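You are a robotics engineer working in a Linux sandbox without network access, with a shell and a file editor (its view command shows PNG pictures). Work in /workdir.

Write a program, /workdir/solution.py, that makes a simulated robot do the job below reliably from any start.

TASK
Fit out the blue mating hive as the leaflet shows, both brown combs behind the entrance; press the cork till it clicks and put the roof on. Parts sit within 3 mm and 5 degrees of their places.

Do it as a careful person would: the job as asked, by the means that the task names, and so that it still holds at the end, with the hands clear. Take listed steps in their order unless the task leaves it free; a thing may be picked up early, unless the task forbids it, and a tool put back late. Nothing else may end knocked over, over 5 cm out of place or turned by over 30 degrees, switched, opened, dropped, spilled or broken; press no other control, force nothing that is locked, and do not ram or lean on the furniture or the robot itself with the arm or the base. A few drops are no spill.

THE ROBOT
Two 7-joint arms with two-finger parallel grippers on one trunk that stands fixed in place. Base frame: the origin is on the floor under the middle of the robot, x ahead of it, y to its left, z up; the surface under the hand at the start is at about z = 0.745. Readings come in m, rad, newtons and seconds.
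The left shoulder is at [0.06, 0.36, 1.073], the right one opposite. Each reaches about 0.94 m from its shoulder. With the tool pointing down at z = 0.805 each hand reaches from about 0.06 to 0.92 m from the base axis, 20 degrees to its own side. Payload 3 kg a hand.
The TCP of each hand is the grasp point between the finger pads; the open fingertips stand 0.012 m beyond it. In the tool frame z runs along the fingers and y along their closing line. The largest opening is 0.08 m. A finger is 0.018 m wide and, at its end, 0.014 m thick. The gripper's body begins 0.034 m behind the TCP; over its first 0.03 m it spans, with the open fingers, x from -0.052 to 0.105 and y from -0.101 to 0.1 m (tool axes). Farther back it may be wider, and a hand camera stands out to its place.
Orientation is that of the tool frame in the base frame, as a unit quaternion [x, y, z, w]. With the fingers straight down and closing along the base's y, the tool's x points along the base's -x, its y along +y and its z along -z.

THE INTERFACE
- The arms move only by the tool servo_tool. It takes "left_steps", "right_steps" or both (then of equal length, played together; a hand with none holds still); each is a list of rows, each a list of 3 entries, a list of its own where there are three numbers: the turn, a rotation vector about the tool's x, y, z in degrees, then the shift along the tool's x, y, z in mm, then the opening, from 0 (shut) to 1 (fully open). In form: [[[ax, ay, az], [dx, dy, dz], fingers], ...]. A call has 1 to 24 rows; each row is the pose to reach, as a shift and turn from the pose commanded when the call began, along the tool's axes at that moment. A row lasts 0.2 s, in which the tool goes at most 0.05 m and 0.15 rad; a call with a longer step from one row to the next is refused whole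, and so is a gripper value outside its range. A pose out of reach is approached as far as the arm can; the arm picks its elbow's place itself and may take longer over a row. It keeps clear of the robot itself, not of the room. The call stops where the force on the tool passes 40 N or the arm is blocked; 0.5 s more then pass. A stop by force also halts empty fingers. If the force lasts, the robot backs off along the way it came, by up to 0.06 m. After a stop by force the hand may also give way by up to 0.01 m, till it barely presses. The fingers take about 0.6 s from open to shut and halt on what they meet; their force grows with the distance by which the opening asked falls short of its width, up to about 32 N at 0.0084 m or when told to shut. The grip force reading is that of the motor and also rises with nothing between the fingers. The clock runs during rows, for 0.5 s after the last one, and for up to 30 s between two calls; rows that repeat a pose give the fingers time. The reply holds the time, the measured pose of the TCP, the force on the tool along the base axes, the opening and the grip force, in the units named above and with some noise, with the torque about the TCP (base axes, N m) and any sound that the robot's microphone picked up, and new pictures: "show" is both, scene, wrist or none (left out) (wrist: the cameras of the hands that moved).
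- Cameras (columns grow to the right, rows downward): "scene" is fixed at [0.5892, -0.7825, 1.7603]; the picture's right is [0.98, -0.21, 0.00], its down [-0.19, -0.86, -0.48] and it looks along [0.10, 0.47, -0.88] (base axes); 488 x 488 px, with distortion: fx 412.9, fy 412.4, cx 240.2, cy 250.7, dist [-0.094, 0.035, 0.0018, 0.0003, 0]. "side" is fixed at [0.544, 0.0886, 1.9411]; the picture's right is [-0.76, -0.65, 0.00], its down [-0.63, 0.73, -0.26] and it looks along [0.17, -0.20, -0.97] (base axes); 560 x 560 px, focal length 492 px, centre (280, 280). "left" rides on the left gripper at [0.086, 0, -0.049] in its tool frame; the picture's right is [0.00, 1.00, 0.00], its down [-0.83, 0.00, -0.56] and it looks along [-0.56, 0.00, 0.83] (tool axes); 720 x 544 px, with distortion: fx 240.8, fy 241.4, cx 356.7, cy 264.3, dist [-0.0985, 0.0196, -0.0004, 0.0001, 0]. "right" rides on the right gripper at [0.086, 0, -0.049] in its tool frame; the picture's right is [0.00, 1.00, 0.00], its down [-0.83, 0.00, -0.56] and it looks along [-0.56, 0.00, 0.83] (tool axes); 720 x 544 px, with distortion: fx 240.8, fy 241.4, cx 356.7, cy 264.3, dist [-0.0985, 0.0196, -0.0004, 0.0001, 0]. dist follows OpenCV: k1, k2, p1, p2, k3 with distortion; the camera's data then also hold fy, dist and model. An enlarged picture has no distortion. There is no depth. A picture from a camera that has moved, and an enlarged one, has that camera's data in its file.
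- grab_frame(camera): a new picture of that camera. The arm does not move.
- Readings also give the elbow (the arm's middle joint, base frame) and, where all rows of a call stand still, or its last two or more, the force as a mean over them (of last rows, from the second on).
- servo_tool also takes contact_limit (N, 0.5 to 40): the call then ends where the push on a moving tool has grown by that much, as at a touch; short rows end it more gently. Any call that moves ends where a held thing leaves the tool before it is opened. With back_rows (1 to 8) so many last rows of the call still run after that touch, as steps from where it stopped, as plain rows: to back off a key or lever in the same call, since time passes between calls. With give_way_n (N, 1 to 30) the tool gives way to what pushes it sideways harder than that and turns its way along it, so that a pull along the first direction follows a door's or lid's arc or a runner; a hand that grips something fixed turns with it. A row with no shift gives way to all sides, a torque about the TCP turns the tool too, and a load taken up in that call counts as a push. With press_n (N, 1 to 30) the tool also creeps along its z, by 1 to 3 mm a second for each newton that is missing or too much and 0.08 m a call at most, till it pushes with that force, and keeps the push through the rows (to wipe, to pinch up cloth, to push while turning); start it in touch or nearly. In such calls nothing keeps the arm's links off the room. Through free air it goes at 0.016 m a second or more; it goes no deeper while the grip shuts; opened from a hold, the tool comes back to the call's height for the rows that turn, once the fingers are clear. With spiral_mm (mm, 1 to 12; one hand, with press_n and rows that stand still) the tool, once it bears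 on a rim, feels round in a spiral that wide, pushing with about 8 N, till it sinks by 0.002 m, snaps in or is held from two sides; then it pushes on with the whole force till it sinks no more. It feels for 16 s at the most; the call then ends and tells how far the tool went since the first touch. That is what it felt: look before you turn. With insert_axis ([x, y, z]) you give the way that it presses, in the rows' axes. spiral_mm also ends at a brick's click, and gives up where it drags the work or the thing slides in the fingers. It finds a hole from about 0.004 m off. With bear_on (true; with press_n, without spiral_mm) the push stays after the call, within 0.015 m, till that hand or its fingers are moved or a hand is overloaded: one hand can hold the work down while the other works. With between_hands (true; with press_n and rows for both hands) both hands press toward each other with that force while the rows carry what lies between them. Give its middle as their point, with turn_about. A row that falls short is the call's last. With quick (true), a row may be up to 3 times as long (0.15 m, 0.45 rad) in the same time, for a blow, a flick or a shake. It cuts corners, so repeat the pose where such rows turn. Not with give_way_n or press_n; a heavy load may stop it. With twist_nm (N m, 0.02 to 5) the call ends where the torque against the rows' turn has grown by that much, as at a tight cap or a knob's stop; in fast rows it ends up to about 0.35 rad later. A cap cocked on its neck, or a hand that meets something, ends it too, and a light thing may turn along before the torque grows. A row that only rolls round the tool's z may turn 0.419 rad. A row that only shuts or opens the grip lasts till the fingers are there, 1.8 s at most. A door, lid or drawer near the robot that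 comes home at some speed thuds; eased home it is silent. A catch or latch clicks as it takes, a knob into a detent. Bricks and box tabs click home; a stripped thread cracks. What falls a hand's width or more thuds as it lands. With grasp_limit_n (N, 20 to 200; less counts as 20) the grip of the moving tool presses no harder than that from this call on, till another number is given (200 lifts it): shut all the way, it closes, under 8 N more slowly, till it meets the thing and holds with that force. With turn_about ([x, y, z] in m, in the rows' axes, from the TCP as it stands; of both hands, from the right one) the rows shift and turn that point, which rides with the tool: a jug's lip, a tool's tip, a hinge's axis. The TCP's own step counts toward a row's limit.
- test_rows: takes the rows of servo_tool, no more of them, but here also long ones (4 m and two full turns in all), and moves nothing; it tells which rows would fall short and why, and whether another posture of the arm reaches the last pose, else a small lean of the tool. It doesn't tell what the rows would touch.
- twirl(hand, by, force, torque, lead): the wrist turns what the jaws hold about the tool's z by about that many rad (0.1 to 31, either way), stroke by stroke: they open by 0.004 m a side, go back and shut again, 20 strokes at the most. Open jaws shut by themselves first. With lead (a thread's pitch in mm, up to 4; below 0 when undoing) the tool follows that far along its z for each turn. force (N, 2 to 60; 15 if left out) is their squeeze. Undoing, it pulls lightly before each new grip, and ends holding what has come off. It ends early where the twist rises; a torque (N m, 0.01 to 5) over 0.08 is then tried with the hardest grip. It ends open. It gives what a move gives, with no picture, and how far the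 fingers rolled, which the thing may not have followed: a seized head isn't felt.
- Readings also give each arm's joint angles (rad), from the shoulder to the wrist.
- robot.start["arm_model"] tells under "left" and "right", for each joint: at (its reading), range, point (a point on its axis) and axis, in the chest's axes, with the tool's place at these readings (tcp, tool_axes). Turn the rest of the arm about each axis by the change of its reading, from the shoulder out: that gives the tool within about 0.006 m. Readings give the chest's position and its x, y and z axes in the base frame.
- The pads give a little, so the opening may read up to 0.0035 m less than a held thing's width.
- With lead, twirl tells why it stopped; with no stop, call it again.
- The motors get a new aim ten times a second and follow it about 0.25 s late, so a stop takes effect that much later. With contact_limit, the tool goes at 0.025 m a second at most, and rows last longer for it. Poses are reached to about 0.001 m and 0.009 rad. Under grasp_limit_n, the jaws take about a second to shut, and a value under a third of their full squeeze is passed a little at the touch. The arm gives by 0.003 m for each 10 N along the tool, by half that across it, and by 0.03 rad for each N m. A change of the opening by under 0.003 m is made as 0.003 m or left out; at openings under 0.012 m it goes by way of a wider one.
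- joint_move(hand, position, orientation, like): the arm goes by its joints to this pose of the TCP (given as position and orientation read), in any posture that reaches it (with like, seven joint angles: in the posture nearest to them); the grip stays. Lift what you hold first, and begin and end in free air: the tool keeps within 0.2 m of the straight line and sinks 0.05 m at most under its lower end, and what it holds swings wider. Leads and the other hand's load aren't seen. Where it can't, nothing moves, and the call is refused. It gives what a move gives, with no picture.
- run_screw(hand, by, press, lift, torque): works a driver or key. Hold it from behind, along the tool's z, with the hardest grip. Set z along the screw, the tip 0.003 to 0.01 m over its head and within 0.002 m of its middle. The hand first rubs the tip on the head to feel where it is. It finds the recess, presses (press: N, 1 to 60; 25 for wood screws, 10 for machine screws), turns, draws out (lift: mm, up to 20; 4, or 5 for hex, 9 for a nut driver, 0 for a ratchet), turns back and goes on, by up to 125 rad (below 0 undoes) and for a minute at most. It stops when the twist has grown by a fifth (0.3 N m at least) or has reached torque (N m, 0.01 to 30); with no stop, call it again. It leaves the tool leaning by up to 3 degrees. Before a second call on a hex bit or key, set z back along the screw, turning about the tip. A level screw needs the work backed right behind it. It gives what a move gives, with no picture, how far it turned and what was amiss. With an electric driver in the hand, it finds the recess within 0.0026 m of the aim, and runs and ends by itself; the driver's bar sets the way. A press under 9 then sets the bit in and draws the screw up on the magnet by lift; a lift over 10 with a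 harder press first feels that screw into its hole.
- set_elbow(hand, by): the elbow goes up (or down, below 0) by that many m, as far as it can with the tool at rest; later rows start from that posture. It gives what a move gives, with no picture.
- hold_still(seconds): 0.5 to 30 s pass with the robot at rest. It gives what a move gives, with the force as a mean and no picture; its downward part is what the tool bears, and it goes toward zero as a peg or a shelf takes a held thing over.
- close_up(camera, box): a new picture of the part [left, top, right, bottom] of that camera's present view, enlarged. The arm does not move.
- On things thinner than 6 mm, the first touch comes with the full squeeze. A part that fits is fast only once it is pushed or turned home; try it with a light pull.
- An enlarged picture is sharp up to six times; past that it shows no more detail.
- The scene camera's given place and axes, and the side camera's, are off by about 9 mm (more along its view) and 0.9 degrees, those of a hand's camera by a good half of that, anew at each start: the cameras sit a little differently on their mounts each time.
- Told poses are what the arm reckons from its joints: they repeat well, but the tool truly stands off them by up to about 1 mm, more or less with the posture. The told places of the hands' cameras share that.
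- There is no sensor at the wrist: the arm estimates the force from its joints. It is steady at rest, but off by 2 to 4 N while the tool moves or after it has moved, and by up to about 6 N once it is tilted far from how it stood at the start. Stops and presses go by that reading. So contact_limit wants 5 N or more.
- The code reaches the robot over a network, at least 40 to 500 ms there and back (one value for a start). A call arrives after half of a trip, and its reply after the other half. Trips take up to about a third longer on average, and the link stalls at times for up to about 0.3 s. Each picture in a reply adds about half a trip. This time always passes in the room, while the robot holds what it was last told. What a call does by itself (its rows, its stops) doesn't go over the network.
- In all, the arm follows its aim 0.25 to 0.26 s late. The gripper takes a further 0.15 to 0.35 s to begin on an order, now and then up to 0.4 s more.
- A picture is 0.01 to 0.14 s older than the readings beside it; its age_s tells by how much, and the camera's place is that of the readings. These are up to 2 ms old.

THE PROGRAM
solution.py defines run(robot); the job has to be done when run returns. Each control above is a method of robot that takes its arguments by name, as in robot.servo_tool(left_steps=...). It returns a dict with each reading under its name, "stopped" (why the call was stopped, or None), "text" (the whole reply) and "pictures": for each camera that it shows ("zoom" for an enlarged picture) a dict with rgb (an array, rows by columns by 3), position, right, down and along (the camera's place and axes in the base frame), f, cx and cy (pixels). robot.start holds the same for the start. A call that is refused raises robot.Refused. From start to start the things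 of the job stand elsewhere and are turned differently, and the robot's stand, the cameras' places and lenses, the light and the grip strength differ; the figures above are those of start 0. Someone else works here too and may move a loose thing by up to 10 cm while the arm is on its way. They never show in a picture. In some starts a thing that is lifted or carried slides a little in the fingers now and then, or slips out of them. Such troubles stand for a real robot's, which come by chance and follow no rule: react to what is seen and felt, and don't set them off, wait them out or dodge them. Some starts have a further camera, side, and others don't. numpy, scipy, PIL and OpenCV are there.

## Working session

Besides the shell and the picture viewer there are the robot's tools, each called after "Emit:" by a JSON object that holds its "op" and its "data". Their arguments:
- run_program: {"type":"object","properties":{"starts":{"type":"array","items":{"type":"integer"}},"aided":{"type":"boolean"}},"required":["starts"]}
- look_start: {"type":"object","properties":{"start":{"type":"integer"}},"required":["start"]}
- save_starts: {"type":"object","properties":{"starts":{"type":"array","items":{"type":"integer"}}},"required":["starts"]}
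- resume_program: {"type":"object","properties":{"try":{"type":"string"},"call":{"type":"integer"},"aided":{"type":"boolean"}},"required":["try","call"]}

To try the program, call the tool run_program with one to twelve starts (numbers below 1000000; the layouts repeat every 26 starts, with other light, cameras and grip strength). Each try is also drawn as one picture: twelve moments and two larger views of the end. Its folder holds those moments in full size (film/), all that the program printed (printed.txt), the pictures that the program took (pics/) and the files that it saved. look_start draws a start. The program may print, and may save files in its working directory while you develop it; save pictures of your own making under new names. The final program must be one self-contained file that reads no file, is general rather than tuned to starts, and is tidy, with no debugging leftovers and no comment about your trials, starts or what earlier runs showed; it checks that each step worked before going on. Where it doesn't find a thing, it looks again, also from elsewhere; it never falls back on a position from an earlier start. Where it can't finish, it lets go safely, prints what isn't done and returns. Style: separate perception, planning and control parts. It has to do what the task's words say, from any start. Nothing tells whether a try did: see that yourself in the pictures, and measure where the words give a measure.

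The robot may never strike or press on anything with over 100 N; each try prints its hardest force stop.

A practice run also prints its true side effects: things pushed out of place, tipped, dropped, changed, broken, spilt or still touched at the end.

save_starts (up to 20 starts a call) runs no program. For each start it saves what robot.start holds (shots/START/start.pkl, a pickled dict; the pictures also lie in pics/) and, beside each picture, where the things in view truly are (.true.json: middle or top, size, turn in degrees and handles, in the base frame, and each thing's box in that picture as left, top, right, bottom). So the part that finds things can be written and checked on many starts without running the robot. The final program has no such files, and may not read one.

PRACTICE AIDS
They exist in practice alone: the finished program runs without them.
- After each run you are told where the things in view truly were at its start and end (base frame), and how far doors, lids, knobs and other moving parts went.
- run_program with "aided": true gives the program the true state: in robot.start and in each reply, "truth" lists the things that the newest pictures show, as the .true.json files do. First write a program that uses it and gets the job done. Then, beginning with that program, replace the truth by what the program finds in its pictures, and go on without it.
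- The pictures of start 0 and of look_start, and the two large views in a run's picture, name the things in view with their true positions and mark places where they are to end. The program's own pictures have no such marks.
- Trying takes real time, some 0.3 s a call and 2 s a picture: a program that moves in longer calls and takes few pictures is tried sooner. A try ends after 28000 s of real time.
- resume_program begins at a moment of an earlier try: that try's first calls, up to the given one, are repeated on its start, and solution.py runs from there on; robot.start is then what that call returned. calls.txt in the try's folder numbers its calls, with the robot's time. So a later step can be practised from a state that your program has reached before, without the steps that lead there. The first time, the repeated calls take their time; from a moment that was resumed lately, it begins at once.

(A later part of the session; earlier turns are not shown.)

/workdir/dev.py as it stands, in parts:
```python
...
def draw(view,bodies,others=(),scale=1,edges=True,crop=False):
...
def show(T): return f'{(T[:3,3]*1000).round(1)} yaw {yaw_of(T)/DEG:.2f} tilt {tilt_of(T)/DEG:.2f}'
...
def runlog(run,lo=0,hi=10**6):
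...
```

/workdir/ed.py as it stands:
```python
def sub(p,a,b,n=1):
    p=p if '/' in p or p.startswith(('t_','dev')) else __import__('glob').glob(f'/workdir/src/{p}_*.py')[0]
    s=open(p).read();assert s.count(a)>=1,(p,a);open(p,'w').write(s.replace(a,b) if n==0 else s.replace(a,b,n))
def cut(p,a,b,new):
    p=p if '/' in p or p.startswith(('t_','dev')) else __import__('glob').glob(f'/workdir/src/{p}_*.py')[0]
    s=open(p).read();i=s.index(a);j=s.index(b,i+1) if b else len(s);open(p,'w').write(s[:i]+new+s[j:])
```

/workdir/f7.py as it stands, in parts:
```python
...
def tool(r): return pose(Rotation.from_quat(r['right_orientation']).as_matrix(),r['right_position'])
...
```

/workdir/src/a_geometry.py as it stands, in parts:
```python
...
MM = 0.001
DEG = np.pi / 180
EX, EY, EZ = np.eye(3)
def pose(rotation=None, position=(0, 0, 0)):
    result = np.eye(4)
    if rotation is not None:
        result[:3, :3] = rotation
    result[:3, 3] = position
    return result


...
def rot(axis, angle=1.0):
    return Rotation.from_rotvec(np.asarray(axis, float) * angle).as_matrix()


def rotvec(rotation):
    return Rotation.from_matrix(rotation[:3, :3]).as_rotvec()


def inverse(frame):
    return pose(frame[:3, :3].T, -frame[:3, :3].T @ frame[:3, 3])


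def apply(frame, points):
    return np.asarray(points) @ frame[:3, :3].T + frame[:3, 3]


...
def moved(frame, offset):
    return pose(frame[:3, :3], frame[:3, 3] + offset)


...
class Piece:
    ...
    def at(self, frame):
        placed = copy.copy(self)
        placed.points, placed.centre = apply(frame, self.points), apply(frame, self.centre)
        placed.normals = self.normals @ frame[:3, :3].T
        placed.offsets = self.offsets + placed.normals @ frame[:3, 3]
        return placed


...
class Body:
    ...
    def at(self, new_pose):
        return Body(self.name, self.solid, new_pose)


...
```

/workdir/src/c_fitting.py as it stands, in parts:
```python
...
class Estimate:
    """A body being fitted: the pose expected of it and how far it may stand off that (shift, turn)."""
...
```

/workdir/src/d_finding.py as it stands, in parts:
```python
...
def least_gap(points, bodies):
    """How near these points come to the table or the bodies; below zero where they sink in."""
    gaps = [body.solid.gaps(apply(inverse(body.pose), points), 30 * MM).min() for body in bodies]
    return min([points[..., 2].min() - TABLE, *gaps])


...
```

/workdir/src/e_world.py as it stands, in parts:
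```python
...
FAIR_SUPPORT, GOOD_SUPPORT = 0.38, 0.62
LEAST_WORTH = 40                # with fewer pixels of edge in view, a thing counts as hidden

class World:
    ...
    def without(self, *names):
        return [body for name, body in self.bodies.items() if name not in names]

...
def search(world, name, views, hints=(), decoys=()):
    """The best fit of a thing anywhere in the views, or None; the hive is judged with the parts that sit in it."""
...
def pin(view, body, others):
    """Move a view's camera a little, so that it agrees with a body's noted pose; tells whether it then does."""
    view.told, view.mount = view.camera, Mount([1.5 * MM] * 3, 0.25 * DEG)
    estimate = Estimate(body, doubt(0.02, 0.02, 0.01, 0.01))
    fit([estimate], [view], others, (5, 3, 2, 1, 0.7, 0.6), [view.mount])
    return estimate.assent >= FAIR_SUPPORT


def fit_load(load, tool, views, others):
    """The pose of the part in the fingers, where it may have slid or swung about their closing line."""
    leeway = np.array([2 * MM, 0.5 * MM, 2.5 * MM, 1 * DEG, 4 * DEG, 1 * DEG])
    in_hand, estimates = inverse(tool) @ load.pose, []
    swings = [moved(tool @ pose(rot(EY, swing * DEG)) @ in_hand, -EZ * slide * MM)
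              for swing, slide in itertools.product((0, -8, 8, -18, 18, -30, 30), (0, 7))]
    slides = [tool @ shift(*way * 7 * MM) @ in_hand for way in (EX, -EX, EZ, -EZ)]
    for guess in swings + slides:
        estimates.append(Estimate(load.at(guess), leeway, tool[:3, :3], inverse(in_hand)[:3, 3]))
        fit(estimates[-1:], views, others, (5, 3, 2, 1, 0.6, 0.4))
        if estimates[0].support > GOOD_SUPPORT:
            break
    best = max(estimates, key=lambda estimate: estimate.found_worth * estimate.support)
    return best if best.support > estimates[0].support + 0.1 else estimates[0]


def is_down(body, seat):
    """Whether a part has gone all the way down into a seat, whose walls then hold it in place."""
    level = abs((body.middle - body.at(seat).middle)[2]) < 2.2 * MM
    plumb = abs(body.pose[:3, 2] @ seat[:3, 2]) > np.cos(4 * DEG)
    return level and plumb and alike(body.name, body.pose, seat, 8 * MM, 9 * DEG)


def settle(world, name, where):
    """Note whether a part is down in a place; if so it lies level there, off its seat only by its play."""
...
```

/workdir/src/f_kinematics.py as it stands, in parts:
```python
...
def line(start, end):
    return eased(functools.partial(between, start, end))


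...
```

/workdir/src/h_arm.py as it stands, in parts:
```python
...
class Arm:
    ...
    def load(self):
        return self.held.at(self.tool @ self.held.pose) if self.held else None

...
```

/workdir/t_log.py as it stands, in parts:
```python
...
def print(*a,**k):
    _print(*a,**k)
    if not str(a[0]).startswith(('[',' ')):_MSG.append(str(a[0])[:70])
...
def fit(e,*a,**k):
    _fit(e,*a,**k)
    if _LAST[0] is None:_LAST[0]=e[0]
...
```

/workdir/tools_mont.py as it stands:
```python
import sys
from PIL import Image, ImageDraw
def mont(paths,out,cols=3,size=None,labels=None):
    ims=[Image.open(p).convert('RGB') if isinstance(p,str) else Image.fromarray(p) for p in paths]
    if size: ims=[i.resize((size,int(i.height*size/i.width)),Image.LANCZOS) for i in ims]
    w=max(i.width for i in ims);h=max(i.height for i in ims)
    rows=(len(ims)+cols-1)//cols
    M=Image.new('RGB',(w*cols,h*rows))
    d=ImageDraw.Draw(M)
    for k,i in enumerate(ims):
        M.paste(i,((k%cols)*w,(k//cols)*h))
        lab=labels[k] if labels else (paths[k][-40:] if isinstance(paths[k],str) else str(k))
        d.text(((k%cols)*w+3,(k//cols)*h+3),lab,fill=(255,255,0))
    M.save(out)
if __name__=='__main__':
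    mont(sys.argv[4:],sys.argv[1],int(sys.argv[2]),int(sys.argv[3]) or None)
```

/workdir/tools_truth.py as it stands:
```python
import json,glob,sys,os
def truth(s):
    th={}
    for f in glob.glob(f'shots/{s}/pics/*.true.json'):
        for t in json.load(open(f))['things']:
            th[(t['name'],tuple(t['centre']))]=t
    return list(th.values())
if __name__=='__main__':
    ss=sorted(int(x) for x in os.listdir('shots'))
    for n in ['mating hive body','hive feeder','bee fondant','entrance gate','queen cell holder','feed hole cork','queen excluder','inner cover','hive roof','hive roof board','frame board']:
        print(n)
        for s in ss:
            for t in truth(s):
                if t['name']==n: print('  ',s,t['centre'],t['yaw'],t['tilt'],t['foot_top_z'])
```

```bash
cd /workdir && cat src/d_finding.py
```

```text
# ======================================================================================
# Perception, part 2: guessing where a thing is, and picking the guess that fits
# ======================================================================================

WORK_AREA = np.array([[0.42, -0.9], [1.1, 0.55]])
DIRECTIONS = 12


def set_down(solid, at, level):
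    return moved(at, EZ * (level - apply(at, solid.points)[:, 2].min()))


@functools.lru_cache(maxsize=None)
def level_edges(solid, up):
    """For a solid lying with this direction up: its pose, points on the rims of its top faces, their directions."""
    lying = set_down(solid, pose(align(up, EZ)), 0)
    normals = solid.edge_normals @ lying[:3, :3].T
    rims = (normals[..., 2].max(1) > 0.999) & (normals[..., 2].min(1) < 0.99)
    ends, outward = apply(lying, solid.points[solid.edge_ends[rims]]), unit(normals[rims].sum(1) * (1, 1, 0))
    lengths = np.linalg.norm(ends[:, 1] - ends[:, 0], axis=1)
    along = (np.arange(140) + 0.5) / 140 * lengths.sum()
    edge = np.searchsorted(np.cumsum(lengths), along)
    share = (np.cumsum(lengths)[edge] - along) / lengths[edge]
    points, outward = ends[edge, 0] + share[:, None] * (ends[edge, 1] - ends[edge, 0]), outward[edge]
    beside = points + 0.3 * MM * np.array([EZ - outward, outward + 0.03 * EZ])
    bare = (solid.gaps(apply(inverse(lying), beside), MM) > 0).all(0)
    return lying, points[bare], np.arctan2(outward[bare, 0], -outward[bare, 1])


def edge_evidence(view, hidden, level, corner, shape, step):
    """A plan of the edges in a view, one layer for each direction, as if they all lay at this level."""
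    pixels, tangents, plainness = view.edges
    points = view.on_level(pixels, level)
    way = view.on_level(pixels + tangents, level) - points
    layers = np.arctan2(way[:, 1], way[:, 0]) / np.pi * DIRECTIONS
    cells = np.rint((points[:, :2] - corner) / step).astype(int)
    inside = np.all((cells >= 0) & (cells < shape), axis=1) & ~hidden[tuple(pixels.astype(int).T[::-1])]
    evidence = np.zeros((DIRECTIONS, *shape), np.float32)
    for rounded in (np.floor, np.ceil):
        index = (rounded(layers[inside]).astype(int) % DIRECTIONS, *cells[inside].T)
        np.maximum.at(evidence, index, plainness[inside])
    wide = np.array([cv2.blur(cv2.dilate(layer, np.ones((3, 3))), (3, 3)) for layer in evidence])
    return wide - 0.8 * np.array([cv2.blur(layer, (11, 11)) for layer in wide])


def scan(kind, up, view, others, base, count):
    """Poses on a level base at which the rims of the thing's top faces lie on edges of the picture."""
    lying, points, angles = level_edges(kind.solid, tuple(up))
    radius = np.linalg.norm(points[:, :2], axis=1).max()
    step = float(np.clip(radius / 22, 1.5 * MM, 4 * MM))
    seen = view.on_level(np.array(list(itertools.product(*zip((0, 0), view.size)))), base)[:, :2]
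    low, high = np.clip(seen.min(0), *WORK_AREA), np.clip(seen.max(0), *WORK_AREA)
    rim, shape = int(radius / step) + 2, ((high - low) / step).astype(int) + 1
    levels = np.round(points[:, 2] / step) * step
    hidden = view.covered(others, lambda _, corners: corners[:, 2].max() > base + levels.max())
    evidence = {level: edge_evidence(view, hidden, base + level, low - rim * step, shape + 2 * rim, step)
                for level in set(levels)}
    spins = kind.spins if abs(up[2]) > 0.9 else 1
    yaws = np.arange(0, 2 * np.pi / spins, 1.5 * step / radius) if spins < ROUND else [0.0]
    scores = np.zeros((len(yaws), *shape), np.float32)
    for score, yaw in zip(scores, yaws):
        cells = np.rint(points @ rot(EZ, yaw).T / step).astype(int) + rim
        layers = np.rint((angles + yaw) / np.pi * DIRECTIONS).astype(int) % DIRECTIONS
        for (x, y, _), layer, level in zip(cells, layers, levels):
            score += evidence[level][layer, x:x + shape[0], y:y + shape[1]]
    peaks = np.argwhere(scores == ndimage.maximum_filter(scores, 7, mode=("wrap", "nearest", "nearest")))
    peaks = peaks[np.argsort(-scores[tuple(peaks.T)])[:count]]
    return [upright(*(low + step * np.array([x, y])), base, yaws[k]) @ lying for k, x, y in peaks]


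@dataclass(eq=False)
class Blob:
    """A patch of a thing's colour in a view."""
    view: View
    rim: np.ndarray
    promise: float = 0.0    # how pure, compact and well sized it is, and how it stands out

    def spot(self, height=TABLE + 30 * MM):
        return self.view.on_level((self.rim.min(0) + self.rim.max(0)) / 2, height)

    def gap(self, other):
        """How near the lines of sight to two patches pass each other, over the table."""
        heights = TABLE + np.arange(0, 0.13, 0.01)[:, None]
        return np.linalg.norm(self.spot(heights) - other.spot(heights), axis=1).min()

    def tangent_planes(self):
        """Planes through the camera that touch the patch all round: outward normals and offsets."""
        angles = np.arange(16) * np.pi / 8
        ways = np.column_stack([np.cos(angles), np.sin(angles)])
        tips = self.rim[(self.rim @ ways.T).argmax(0)]
        extents = ((tips - self.view.centre) * ways).sum(1) + 0.5
        normals = unit(np.column_stack([ways, -extents / self.view.focal])) @ self.view.camera[:3, :3].T
        normals = normals[self.view.inside(tips, 2) | (self.view.inside(tips, 2).sum() < 6)]
        return normals, normals @ self.view.camera[:3, 3]


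@functools.lru_cache(maxsize=None)
def coloured_points(kind):
    return np.vstack([piece.points for piece in kind.solid.pieces if piece.material == kind.colour])


def purity(like, contour):
    """The mean likeness inside a contour, and in a ring round it."""
    low = np.maximum(contour.min((0, 1)) - 9, 0)
    part = like[tuple(map(slice, low[::-1], contour.max((0, 1))[::-1] + 10))]
    inside = cv2.fillPoly(np.zeros(part.shape, np.uint8), [contour - low], 1)
    ring = cv2.dilate(inside, np.ones((17, 17))) > cv2.dilate(inside, np.ones((7, 7)))
    return part[inside > 0].mean(), part[ring].sum() / max(ring.sum(), 1)


def blobs(kind, view, others):
    """The patches of the thing's colour that are about its size and aren't known things."""
    like, found = likeness(kind.colour, view.smooth), []
    explained = view.covered(others, lambda piece, _: piece.material == kind.colour)
    across = 2 * np.linalg.norm(coloured_points(kind) - coloured_points(kind).mean(0), axis=1).max()
    for strictness in (0.97, 0.85, 0.5):
        mask = ((like > strictness) & ~explained).astype(np.uint8)
        for operation, size in ((cv2.MORPH_CLOSE, 3), (cv2.MORPH_OPEN, 5)):
            mask = cv2.morphologyEx(mask, operation, np.ones((size, size)))
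        for contour in cv2.findContours(mask, cv2.RETR_EXTERNAL, cv2.CHAIN_APPROX_SIMPLE)[0]:
            blob, area = Blob(view, contour[:, 0] + 0.5), cv2.contourArea(contour)
            spot = blob.spot()
            size = np.sqrt(area) * view.pixel_size(spot) / across
            if 0.2 < size < 1.4 and np.all((spot[:2] > WORK_AREA[0]) & (spot[:2] < WORK_AREA[1])):
                inside, around = purity(like, contour)
                compactness = area / cv2.contourArea(cv2.convexHull(contour))
                blob.promise = (inside - around) * (inside * compactness) ** 2 * np.exp(-2 * np.log(size / 0.62) ** 2)
                found.append(blob)
    return found


@functools.lru_cache(maxsize=None)
def orientations(spins):
    """Rotations about 20 degrees apart that cover all the ways in which a thing can lie."""
    ups = [rot(EZ, azimuth) @ rot(EY, polar) @ EZ for polar in np.arange(9) * np.pi / 8
           for azimuth in np.arange(0, 2 * np.pi / spins - 1e-6, np.pi / 2 / max(round(4 * np.sin(polar)), 1e-6))]
    return np.array([rot(EZ, yaw) @ align(up, EZ) for up in ups for yaw in np.arange(18) * np.pi / 9])


def poses_from_blobs(kind, patches, count):
    """Two lists of poses at which the thing's coloured part fills these patches: lying square, and lying any way."""
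    normals, offsets = (np.concatenate(part) for part in zip(*(patch.tangent_planes() for patch in patches)))
    turns = orientations(kind.spins)
    room = offsets - (coloured_points(kind) @ turns.transpose(0, 2, 1) @ normals.T).max(1)
    lowest = (turns[:, 2] @ kind.solid.points.T).min(1)
    normals, room = np.vstack([normals, EZ]), np.column_stack([room, TABLE + BOARD / 2 - lowest])
    weights, scale = np.ones_like(room), 0.04 * kind.solid.radius + 0.5 * MM
    for _ in range(4):
        weights[:, -1] = 0.1
        weighted = normals.T * weights[:, None]
        places = np.linalg.solve(weighted @ normals, weighted @ room[..., None])[..., 0]
        beyond = (places @ normals.T - room) / scale
        weights = 1 / (1 + np.where(beyond > 0, beyond, beyond / 2) ** 2)
    costs = np.log1p(beyond ** 2).sum(1) + np.maximum(TABLE - places[:, 2] - lowest, 0) / (2 * MM)
    order = np.argsort(costs)
    square = order[np.abs(turns[order, 2]).max(1) > 0.99]
    return [[pose(turns[k], places[k]) for k in ranked[:count]] for ranked in (square, order)]


def colour_guesses(kind, views, others):
    """Lists of guesses for the most promising patches of the thing's colour."""
    found = [blobs(kind, view, others) for view in views] if kind.colour else []
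    ranked = sorted(itertools.chain(*found), key=lambda blob: -blob.promise)
    for rank in range(4):
        if ranked:
            same = [blob for blob in ranked if ranked[0].gap(blob) < 0.7 * kind.solid.radius]
            partners = list({blob.view: blob for blob in reversed(same)}.values())
            for patches in [partners, same[:1]][:min(len(partners), 2)]:
                yield from poses_from_blobs(kind, patches, 8 >> rank)
            ranked = [blob for blob in ranked if blob not in same]


def edge_guesses(kind, views, others):
    """A list of guesses for each view and each way in which the thing may lie flat."""
    base, count = (TABLE, 10) if kind.on_table else (TABLE + BOARD, 5 if kind.lid else 3)
    for view, up in itertools.product(views, kind.flats):
        turns = (0, np.pi) if kind.spins == 1 else (0,)
        yield [found @ pose(rot(up, turn)) for found in scan(kind, up, view, others, base, count) for turn in turns]


def interleaved(lists):
    return [item for rank in itertools.zip_longest(*lists) for item in rank if item is not None]


def offset_of(name, at, goal):
    """How far a thing stands off a pose: the way of its middle, and the angle."""
    kind = KINDS[name]
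    way = norm(apply(at, kind.solid.centre) - apply(goal, kind.solid.centre))
    if kind.spins == ROUND:
        return way, tilt_of(inverse(at) @ goal)
    return way, min(angle_between(at, twin) for twin in twins_of(name, goal))


def alike(name, first, second, way=5 * MM, angle=12 * DEG):
    return all(np.less(offset_of(name, first, second), (way, angle)))


def least_gap(points, bodies):
    """How near these points come to the table or the bodies; below zero where they sink in."""
    gaps = [body.solid.gaps(apply(inverse(body.pose), points), 30 * MM).min() for body in bodies]
    return min([points[..., 2].min() - TABLE, *gaps])


def clearance(body, others):
    return least_gap(apply(body.pose, body.solid.skin(body.solid.radius / 8)),
                     [other for other in others if other.name != body.name])


def trespasses(body, others):
    """Whether a thing that stands on the bare table would stand in another such thing."""
    footprint = apply(body.pose, body.solid.skin(body.solid.radius / 8) * (1, 1, 0) + 4 * MM * EZ)
    standing = [kind.solid for kind in KINDS.values() if kind.on_table]
    return body.solid in standing and least_gap(
        footprint, [other for other in others if other.solid in standing and other.name != body.name]) < -3 * MM


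def stray_edges(body, views, others):
    """How many pixels of plain edge lie in the middle of a body's faces."""
    total = 0.0
    for view in views:
        pixels, tangents, plainness = view.edges
        sides = (view.hits(pixels + across * tangents[:, ::-1] * (-1, 1), body, others) for across in (-3, 3))
        lengths, normals, _, owners = map(np.array, zip(*sides))
        own = (owners == 0).all(0) & (normals.prod(0).sum(1) > 0.99)
        total += plainness[own][np.ptp(lengths[:, own], axis=0) < 8 * MM].sum()
    return total


def colour_share(body, views, others, facing=-1.0):
    """How much of a body's coloured surface (where it faces upward more than this) has that colour in the views."""
    colour, values = KINDS[body.name].colour, []
    for view in views if colour else ():
        pixels = view.project(apply(body.pose, body.solid.skin(body.solid.radius / 5)))
        pixels = pixels[view.inside(pixels)]
        _, normal, material, owner = view.hits(pixels, body, others)
        shown = (owner == 0) & (normal[:, 2] > facing) & (material == colour)
        if shown.any():
            values += list(likeness(colour, view.sample(view.smooth, pixels[shown])))
    return sum(values) / (len(values) + 2)


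def best_fit(name, guesses, views, others, leeway, resting=False):
    """Of these guesses, the one that fits the views best (and, if so asked, rests on something), or None."""
    def merit(estimate):
        gap = clearance(estimate.body, others) if resting else 0
        unrest = max(max(-gap, gap - BOARD * KINDS[name].lid) - 2.5 * MM, 0)
        tint = colour_share(estimate.body, views, others) if resting else 1
        unrest += 10 * MM * trespasses(estimate.body, others)
        return estimate.found_worth * estimate.support ** 3 * np.exp(-unrest / (4 * MM)) * (0.1 + tint) ** 2

    taken = [other.pose for other in others if other.solid is KINDS[name].solid and other.name != name]
    estimates = [Estimate(body_of(name, guess), leeway) for guess in guesses]
    widest = float(np.clip(KINDS[name].solid.radius / MM / 8, 4, 12))
    for most, reaches, count in ((45, (widest, 0.6 * widest, 2), 80), (6, (0.6 * widest, 3, 1.5, 0.8), 150),
                                 (2, (3, 1.5, 0.8, 0.6), 300)):
        chosen = []
        for estimate in estimates:
            if len(chosen) < most and not any(alike(name, estimate.body.pose, e.body.pose) for e in chosen):
                chosen.append(estimate)
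        for estimate in chosen:
            fit([estimate], views, others, reaches, count=count)
        free = [e for e in chosen if not any(alike(name, e.body.pose, other, 12 * MM, 0.5) for other in taken)]
        estimates = sorted(free, key=merit, reverse=True)
    if resting and len(estimates) == 2 and norm(estimates[0].body.middle - estimates[1].body.middle) < 10 * MM:
        first, second = (stray_edges(estimate.body, views, others) for estimate in estimates)
        if merit(estimates[1]) > merit(estimates[0]) * (1 - 0.5 * ramp(first - second, 0, 700)):
            return estimates[1]
    return estimates[0] if estimates else None


def tumbled(name, at):
    """The poses that a squat thing could be mistaken for: turned over about the middle of its most telling part."""
    kind = KINDS[name]
    size, pivot = kind.solid.high - kind.solid.low, kind.solid.centre
    if kind.spins == ROUND:
        pivot = coloured_points(kind).mean(0) if kind.colour else pivot
        turns = [at[:3, :3].T @ rot(EZ, yaw) @ align(up, EZ) for up in (EZ, -EZ, *kind.rests)
                 for yaw in np.arange(12 if abs(up[2]) < 0.9 else 1) * np.pi / 6]
    else:
        turns = Rotation.create_group("O").as_matrix()
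        turns = turns[np.abs(np.abs(turns) @ size - size).max(1) < 13 * MM]
    return [at @ pose(turn, pivot) @ shift(*-pivot) for turn in turns]


def recognise(name, views, others, hints=()):
    """The best fit of a thing anywhere in these views, or None."""
    kind = KINDS[name]
    leeway = doubt(20, 0.2, 0.1, 10) if kind.on_table else doubt(20, 10, 15, 15)
    guesses = interleaved([hints, *edge_guesses(kind, views, others), *colour_guesses(kind, views, others)])
    best = best_fit(name, guesses, views, others, leeway, resting=not kind.on_table)
    if best and not (kind.on_table or kind.lid):
        best = best_fit(name, [best.body.pose, *tumbled(name, best.body.pose)], views, others, leeway, resting=True)
    return best
```

```bash
cd /workdir && cp -r src /tmp/src_bak8 && python3 - <<'E'
from ed import *
cut('e','def fit_load','def is_down','''def fit_load(load, tool, views, others):
    """The pose of the part in the fingers, where it may have slid or swung about their closing line."""
    def fitted(guess, reaches, count=350):
        leeway = np.array([2 * MM, 0.5 * MM, 2.5 * MM, 1 * DEG, 4 * DEG, 1 * DEG])
        estimate = Estimate(load.at(guess), leeway, tool[:3, :3], apply(inverse(guess), tool[:3, 3]))
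        fit([estimate], views, others, reaches, count=count)
        return estimate

    def ranked(estimates):
        return sorted(estimates, key=lambda estimate: -estimate.found_worth * estimate.support)

    close = (5, 3, 2, 1, 0.6, 0.4)
    best = unmoved = fitted(load.pose, close)
    for swings, slides, sinks in SLIPS:
        if best.support < GOOD_SUPPORT:
            guesses = [moved(tool @ pose(rot(EY, swing * DEG), EX * slide * MM) @ inverse(tool) @ load.pose,
                             -EZ * sink * MM) for swing, slide, sink in itertools.product(swings, slides, sinks)]
            rough = ranked(fitted(guess, (6, 4, 2), 120) for guess in guesses
                           if least_gap(tool[None, :3, 3], [load.at(guess)]) < 9 * MM)
            best = ranked([best, *(fitted(estimate.body.pose, close) for estimate in rough[:5])])[0]
    return best if best.support > unmoved.support + 0.1 else unmoved


''')
sub('e','''LEAST_WORTH = 40 ''','''SLIPS = (((0, -8, 8, -18, 18, -30, 30), (0, -7, 7), (0, 7)),        # swings (degrees), slides and sinkings (mm)
         ((0, -12, 12, -26, 26), (-30, -22, -14, 0, 14, 22, 30), (-7, 3, 13)))
LEAST_WORTH = 40 ''')
E
cat > t57.py <<'E'
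from dev import *
V,ms=runlog('040_start68',380,402)
print(sorted(V))
for ns in ((383,385),(388,389),(394,395),(400,401)):
    ns=[n for n in ns if n in V]
    views=[V[n] for n in ns];w=views[0].world
    for v in views:
        if not np.allclose(v.tool,v.arm_tool): print('pin',pin(v,w['hive'],w.without('hive')))
    t=time.time();v=views[0]
    e=fit_load(v.load,v.arm_tool,views,w.without())
    print(ns,f'{e.support:.2f}/{e.expected_worth:.0f}',((e.body.pose[:3,3]-v.load.pose[:3,3])@v.arm_tool[:3,:3]*1000).round(1),(rotvec(e.body.pose[:3,:3]@v.load.pose[:3,:3].T)@v.arm_tool[:3,:3]/DEG).round(1),time.time()-t)
E
python3 t57.py
```

```text
[383, 385, 388, 389, 394, 395, 400, 401]
pin True
[383, 385] 0.47/927 [-17.7  -0.5  13.6] [0.3 0.8 0.2] 6.159191370010376
pin True
[388, 389] 0.43/825 [-12.8  -0.7  14.4] [0.8 1.9 0.6] 6.208325386047363
pin True
[394, 395] 0.30/732 [ 1.5 -0.4 -1. ] [ 0.6  1.1 -0.3] 6.459319591522217
pin True
[400, 401] 0.25/732 [ 1.3 -0.  -0.9] [ 0.   0.5 -0.1] 6.09709906578064
```

```bash
cd /workdir && cat > t57.py <<'E'
from dev import *
V,ms=runlog('040_start68',380,402)
fs=[]
for ns in ((383,385),(394,395)):
    ns=[n for n in ns if n in V]
    views=[V[n] for n in ns];w=views[0].world
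    for v in views:
        if not np.allclose(v.tool,v.arm_tool): print('pin',pin(v,w['hive'],w.without('hive')))
    t=time.time();v=views[0]
    print(v.side, show(v.arm_tool), (inverse(v.arm_tool)@v.load.pose))
    if ns[0]==383:
        e=fit_load(v.load,v.arm_tool,views,w.without());H=inverse(v.arm_tool)@e.body.pose
    else:
        e=fit_load(v.load.at(v.arm_tool@H),v.arm_tool,views,w.without())
    print(ns,f'{e.support:.2f}/{e.expected_worth:.0f}',((e.body.pose[:3,3]-v.load.pose[:3,3])@v.arm_tool[:3,:3]*1000).round(1),(rotvec(e.body.pose[:3,:3]@v.load.pose[:3,:3].T)@v.arm_tool[:3,:3]/DEG).round(1),time.time()-t)
    for v in views:
        f=f'/tmp/d{v.number}.png';Image.fromarray(draw(v,[e.body],w.without())).save(f);fs.append(f)
os.system('python3 tools_mont.py /tmp/m.jpg 2 700 '+' '.join(fs))
E
python3 t57.py
```

```text
pin True
left [736.7 -97.3 909.7] yaw -84.82 tilt 165.03 [[-0.966  0.    -0.259  0.014]
 [-0.     1.    -0.     0.   ]
 [ 0.259  0.    -0.966  0.056]
 [ 0.     0.     0.     1.   ]]
[383, 385] 0.47/927 [-17.7  -0.5  13.6] [0.3 0.8 0.2] 6.140815019607544
pin True
left [735.9 -96.8 902.3] yaw -80.51 tilt 165.83 [[-0.968  0.008 -0.25   0.012]
 [ 0.006  1.     0.009 -0.   ]
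 [ 0.25   0.007 -0.968  0.049]
 [ 0.     0.     0.     1.   ]]
[394, 395] 0.35/886 [-16.5  -0.2  21.1] [-0.1  0.9  0.4] 4.650896310806274
```

View /tmp/m.jpg

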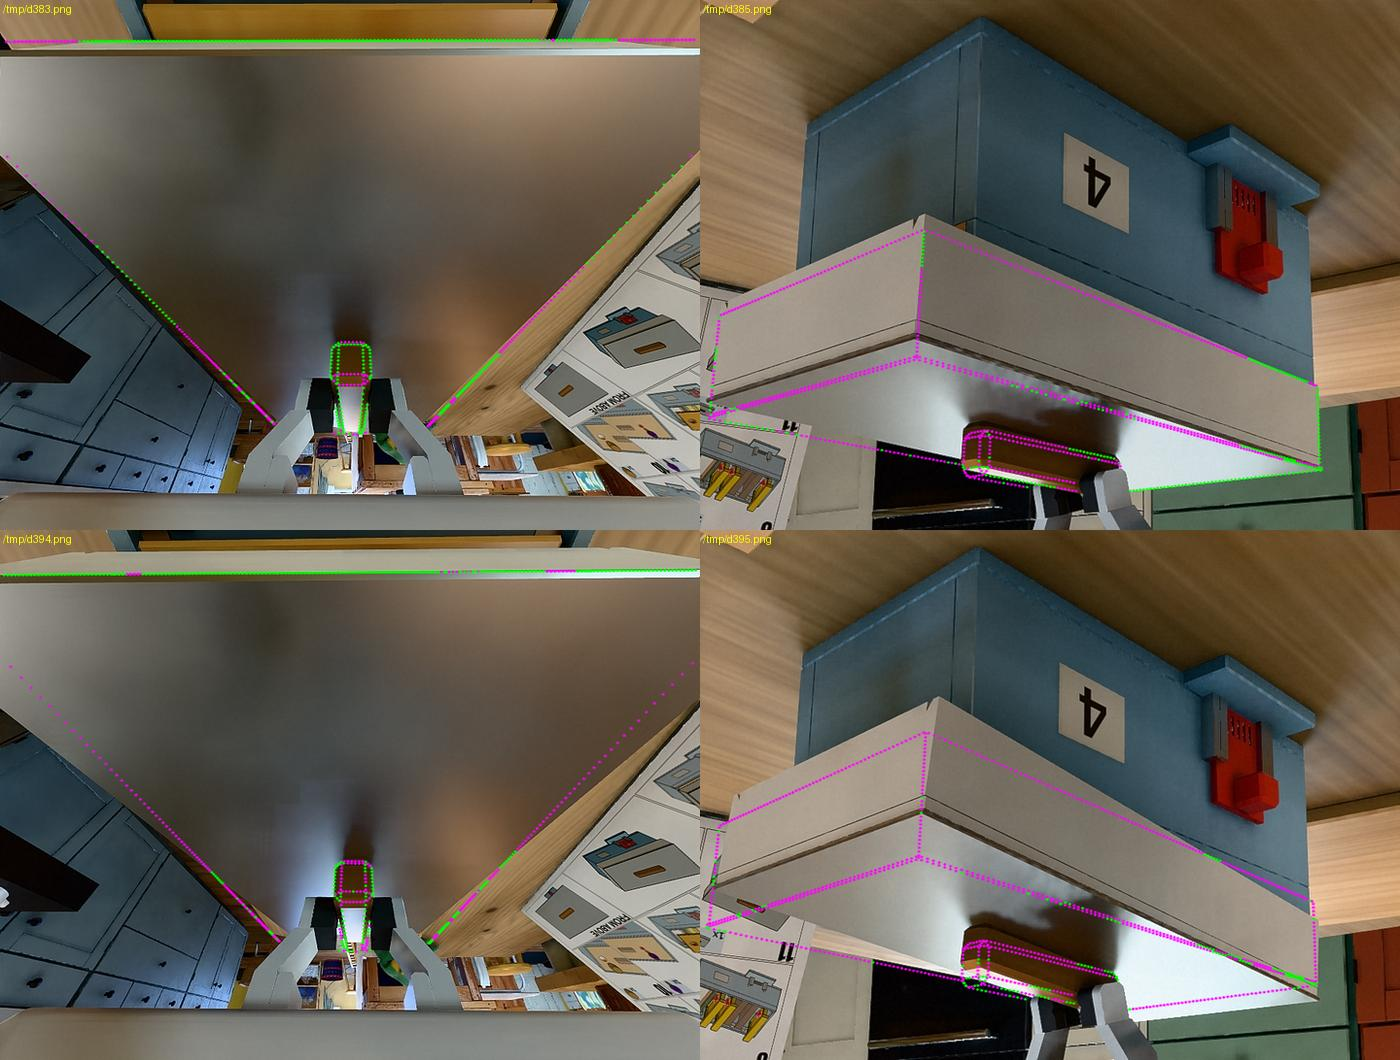

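```bash
cd /workdir && python3 - <<'E'
from ed import *
sub('e','''            rough = ranked(fitted(guess, (6, 4, 2), 120) for guess in guesses
                           if least_gap(tool[None, :3, 3], [load.at(guess)]) < 9 * MM)
            best = ranked([best, *(fitted(estimate.body.pose, close) for estimate in rough[:5])])[0]
''','''            rough = ranked(fitted(guess, (wide, wide, 4, 2), 120) for guess in guesses
                           if least_gap(tool[None, :3, 3], [load.at(guess)]) < 9 * MM)
            best = ranked([best, *(fitted(estimate.body.pose, close) for estimate in rough[:5])])[0]
''')
sub('e','''    close = (5, 3, 2, 1, 0.6, 0.4)
''','''    wide, close = max(load.solid.radius / MM / 10, 5), (5, 3, 2, 1, 0.6, 0.4)
''')
sub('e','(0, -12, 12, -26, 26)','(0, -7, 7, -15, 15, -26, 26)')
E
python3 t57.py
```

```text
pin True
left [736.7 -97.3 909.7] yaw -84.82 tilt 165.03 [[-0.966  0.    -0.259  0.014]
 [-0.     1.    -0.     0.   ]
 [ 0.259  0.    -0.966  0.056]
 [ 0.     0.     0.     1.   ]]
[383, 385] 0.74/940 [-17.   -0.6  15.7] [0.5 2.1 0.1] 10.794990539550781
pin True
left [735.9 -96.8 902.3] yaw -80.51 tilt 165.83 [[-0.968  0.008 -0.25   0.012]
 [ 0.006  1.     0.009 -0.   ]
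 [ 0.25   0.007 -0.968  0.049]
 [ 0.     0.     0.     1.   ]]
[394, 395] 0.68/922 [-12.   -0.8  23. ] [0.5 6.2 0.3] 2.1456494331359863
```

View /tmp/m.jpg

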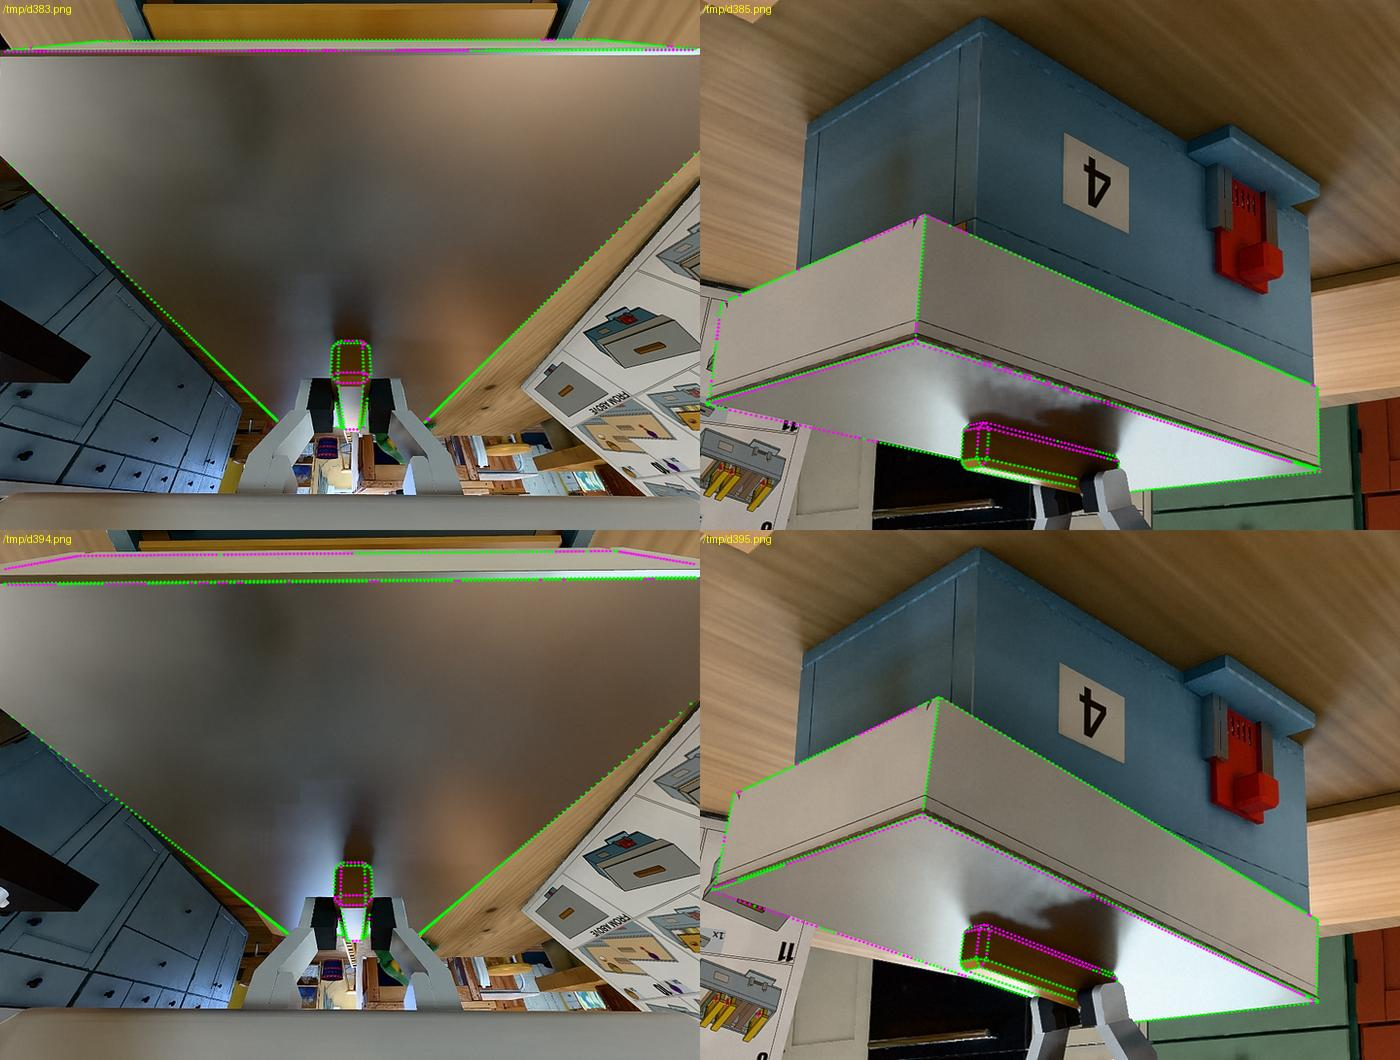

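```bash
cd /workdir && cat > t58.py <<'E'
from dev import *
import re,multiprocessing as mp
def job(d):
    run=os.path.basename(d);out=[]
    lines=[l for l in open(d+'/printed.txt') if '] load ' in l]
    L=pickle.load(open(d+'/log.pkl','rb'));ns=[l['n'] for l in L];del L
    for l in lines:
        m=re.match(r'\[(\d+) \d+s\] load (.*) (\d\.\d\d)/(\d+) (.*)',l);n=int(m[1]);s=float(m[3])
        if s>0.62: continue
        V,ms=runlog(run,n-4,n);vs=[v for v in V.values() if v.load]
        own=[v for v in vs if np.allclose(v.tool,v.arm_tool)][-1];views=[v for v in vs if v.number>=own.number]
        w=views[-1].world
        for v in views[1:]:
            if not pin(v,w['hive'],w.without('hive')): views=views[:1]
        t=time.time();e=fit_load(own.load,own.arm_tool,views,w.without())
        off=((e.body.pose[:3,3]-own.load.pose[:3,3])@own.arm_tool[:3,:3]*1000).round(1);r=(rotvec(e.body.pose[:3,:3]@own.load.pose[:3,:3].T)@own.arm_tool[:3,:3]/DEG).round(1)
        out.append(f'{run} {n} {m[2]} was {s} {m[5].strip()} now {e.support:.2f} {off} {r} {time.time()-t:.1f}s')
    return out
if __name__=='__main__':
    with mp.Pool(2) as p:
        for o in p.imap(job,sorted(glob.glob('runs/040*')+glob.glob('runs/039*'))): print('\n'.join(o),flush=True)
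E
export OMP_NUM_THREADS=1 OPENBLAS_NUM_THREADS=1; timeout 560 python3 t58.py > /tmp/t58.txt 2>&1; wc -l /tmp/t58.txt; python3 - <<'E'
import re
for l in open('/tmp/t58.txt'):
    m=re.search(r'was (\S+) \[(.*?)\] \[(.*?)\].* now (\S+) \[(.*?)\] \[(.*?)\]',l)
    if not m:
        if l.strip():print(l.strip())
        continue
    import numpy as np
    a=np.array((m[2]+' '+m[3]).split(),float);b=np.array((m[5]+' '+m[6]).split(),float)
    if np.abs(a-b).max()>1.5: print(l.strip())
E
```

```text
136 /tmp/t58.txt
039_start54 223 gate was 0.54 [-0. -0.  0.] [0. 0. 0.] now 0.64 [-4.   0.9  2.6] [-0.5  1.3 -0.9] 1.6s
039_start57 160 brown comb 2 was 0.44 [ 3.1  0.1 -3.5] [0.  3.3 0.1] now 0.65 [ 4.   0.3 -5.6] [-0.3  5.2  0.1] 2.7s
```

```bash
cd /workdir && grep -nE "^\[(21[0-9]|22[0-9]|23[0-5]) " runs/039_start54/printed.txt | cut -c1-170; cat > t59.py <<'E'
from dev import *
run,n=sys.argv[1],int(sys.argv[2])
V,ms=runlog(run,n-4,n);vs=[v for v in V.values() if v.load]
own=[v for v in vs if np.allclose(v.tool,v.arm_tool)][-1];views=[v for v in vs if v.number>=own.number]
w=views[-1].world
for v in views[1:]:
    if not pin(v,w['hive'],w.without('hive')): views=views[:1]
e=fit_load(own.load,own.arm_tool,views,w.without());fs=[]
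for k,b in enumerate((own.load,e.body)):
  for v in views:
    f=f'/tmp/d{v.number}_{k}.png';Image.fromarray(draw(v,[b],w.without(),scale=2,crop=True)).save(f);fs.append(f)
os.system('python3 tools_mont.py /tmp/m.jpg 2 600 '+' '.join(fs))
E
python3 t59.py 039_start54 223
```

```text
141:[210 1294s] locate gate 0.77  [ 560. -396.  758.] yaw 48 
142:[210 1311s] from_table -> r c=25.6 w=52 tcp=[14, 1, 26] lean=25 hd=173 to None lean=14 hd=35
143:[212 1322s] follow gate True 0.74/318 a0.74 [-1.4 -0.1  0.3] [ 0.4  0.  -0. ] 
144:[214 1328s] follow gate True 0.72/320 a0.72 [-1.  -0.3  0.7] [ 0.1  0.2 -0.2] 
145:[216 1332s] grip -> width 51.5 F [-2.1  0.7  0.4]
146:[221 1352s] load gate 0.57/252 [ 0.4  0.4 -1. ] [-0.3 -0.2 -0.1] 
147:[223 1362s] load gate 0.54/276 [-0. -0.  0.] [0. 0. 0.] 
148:[225 1367s] insert -> True above seat [ 1.7 -0.1  0.6] [-0.1 -0.4  0.3] F [-1.2  1.7  0.9]
149:[231 1383s] locate gate 0.75  [ 645. -604.  762.] yaw -134 
```

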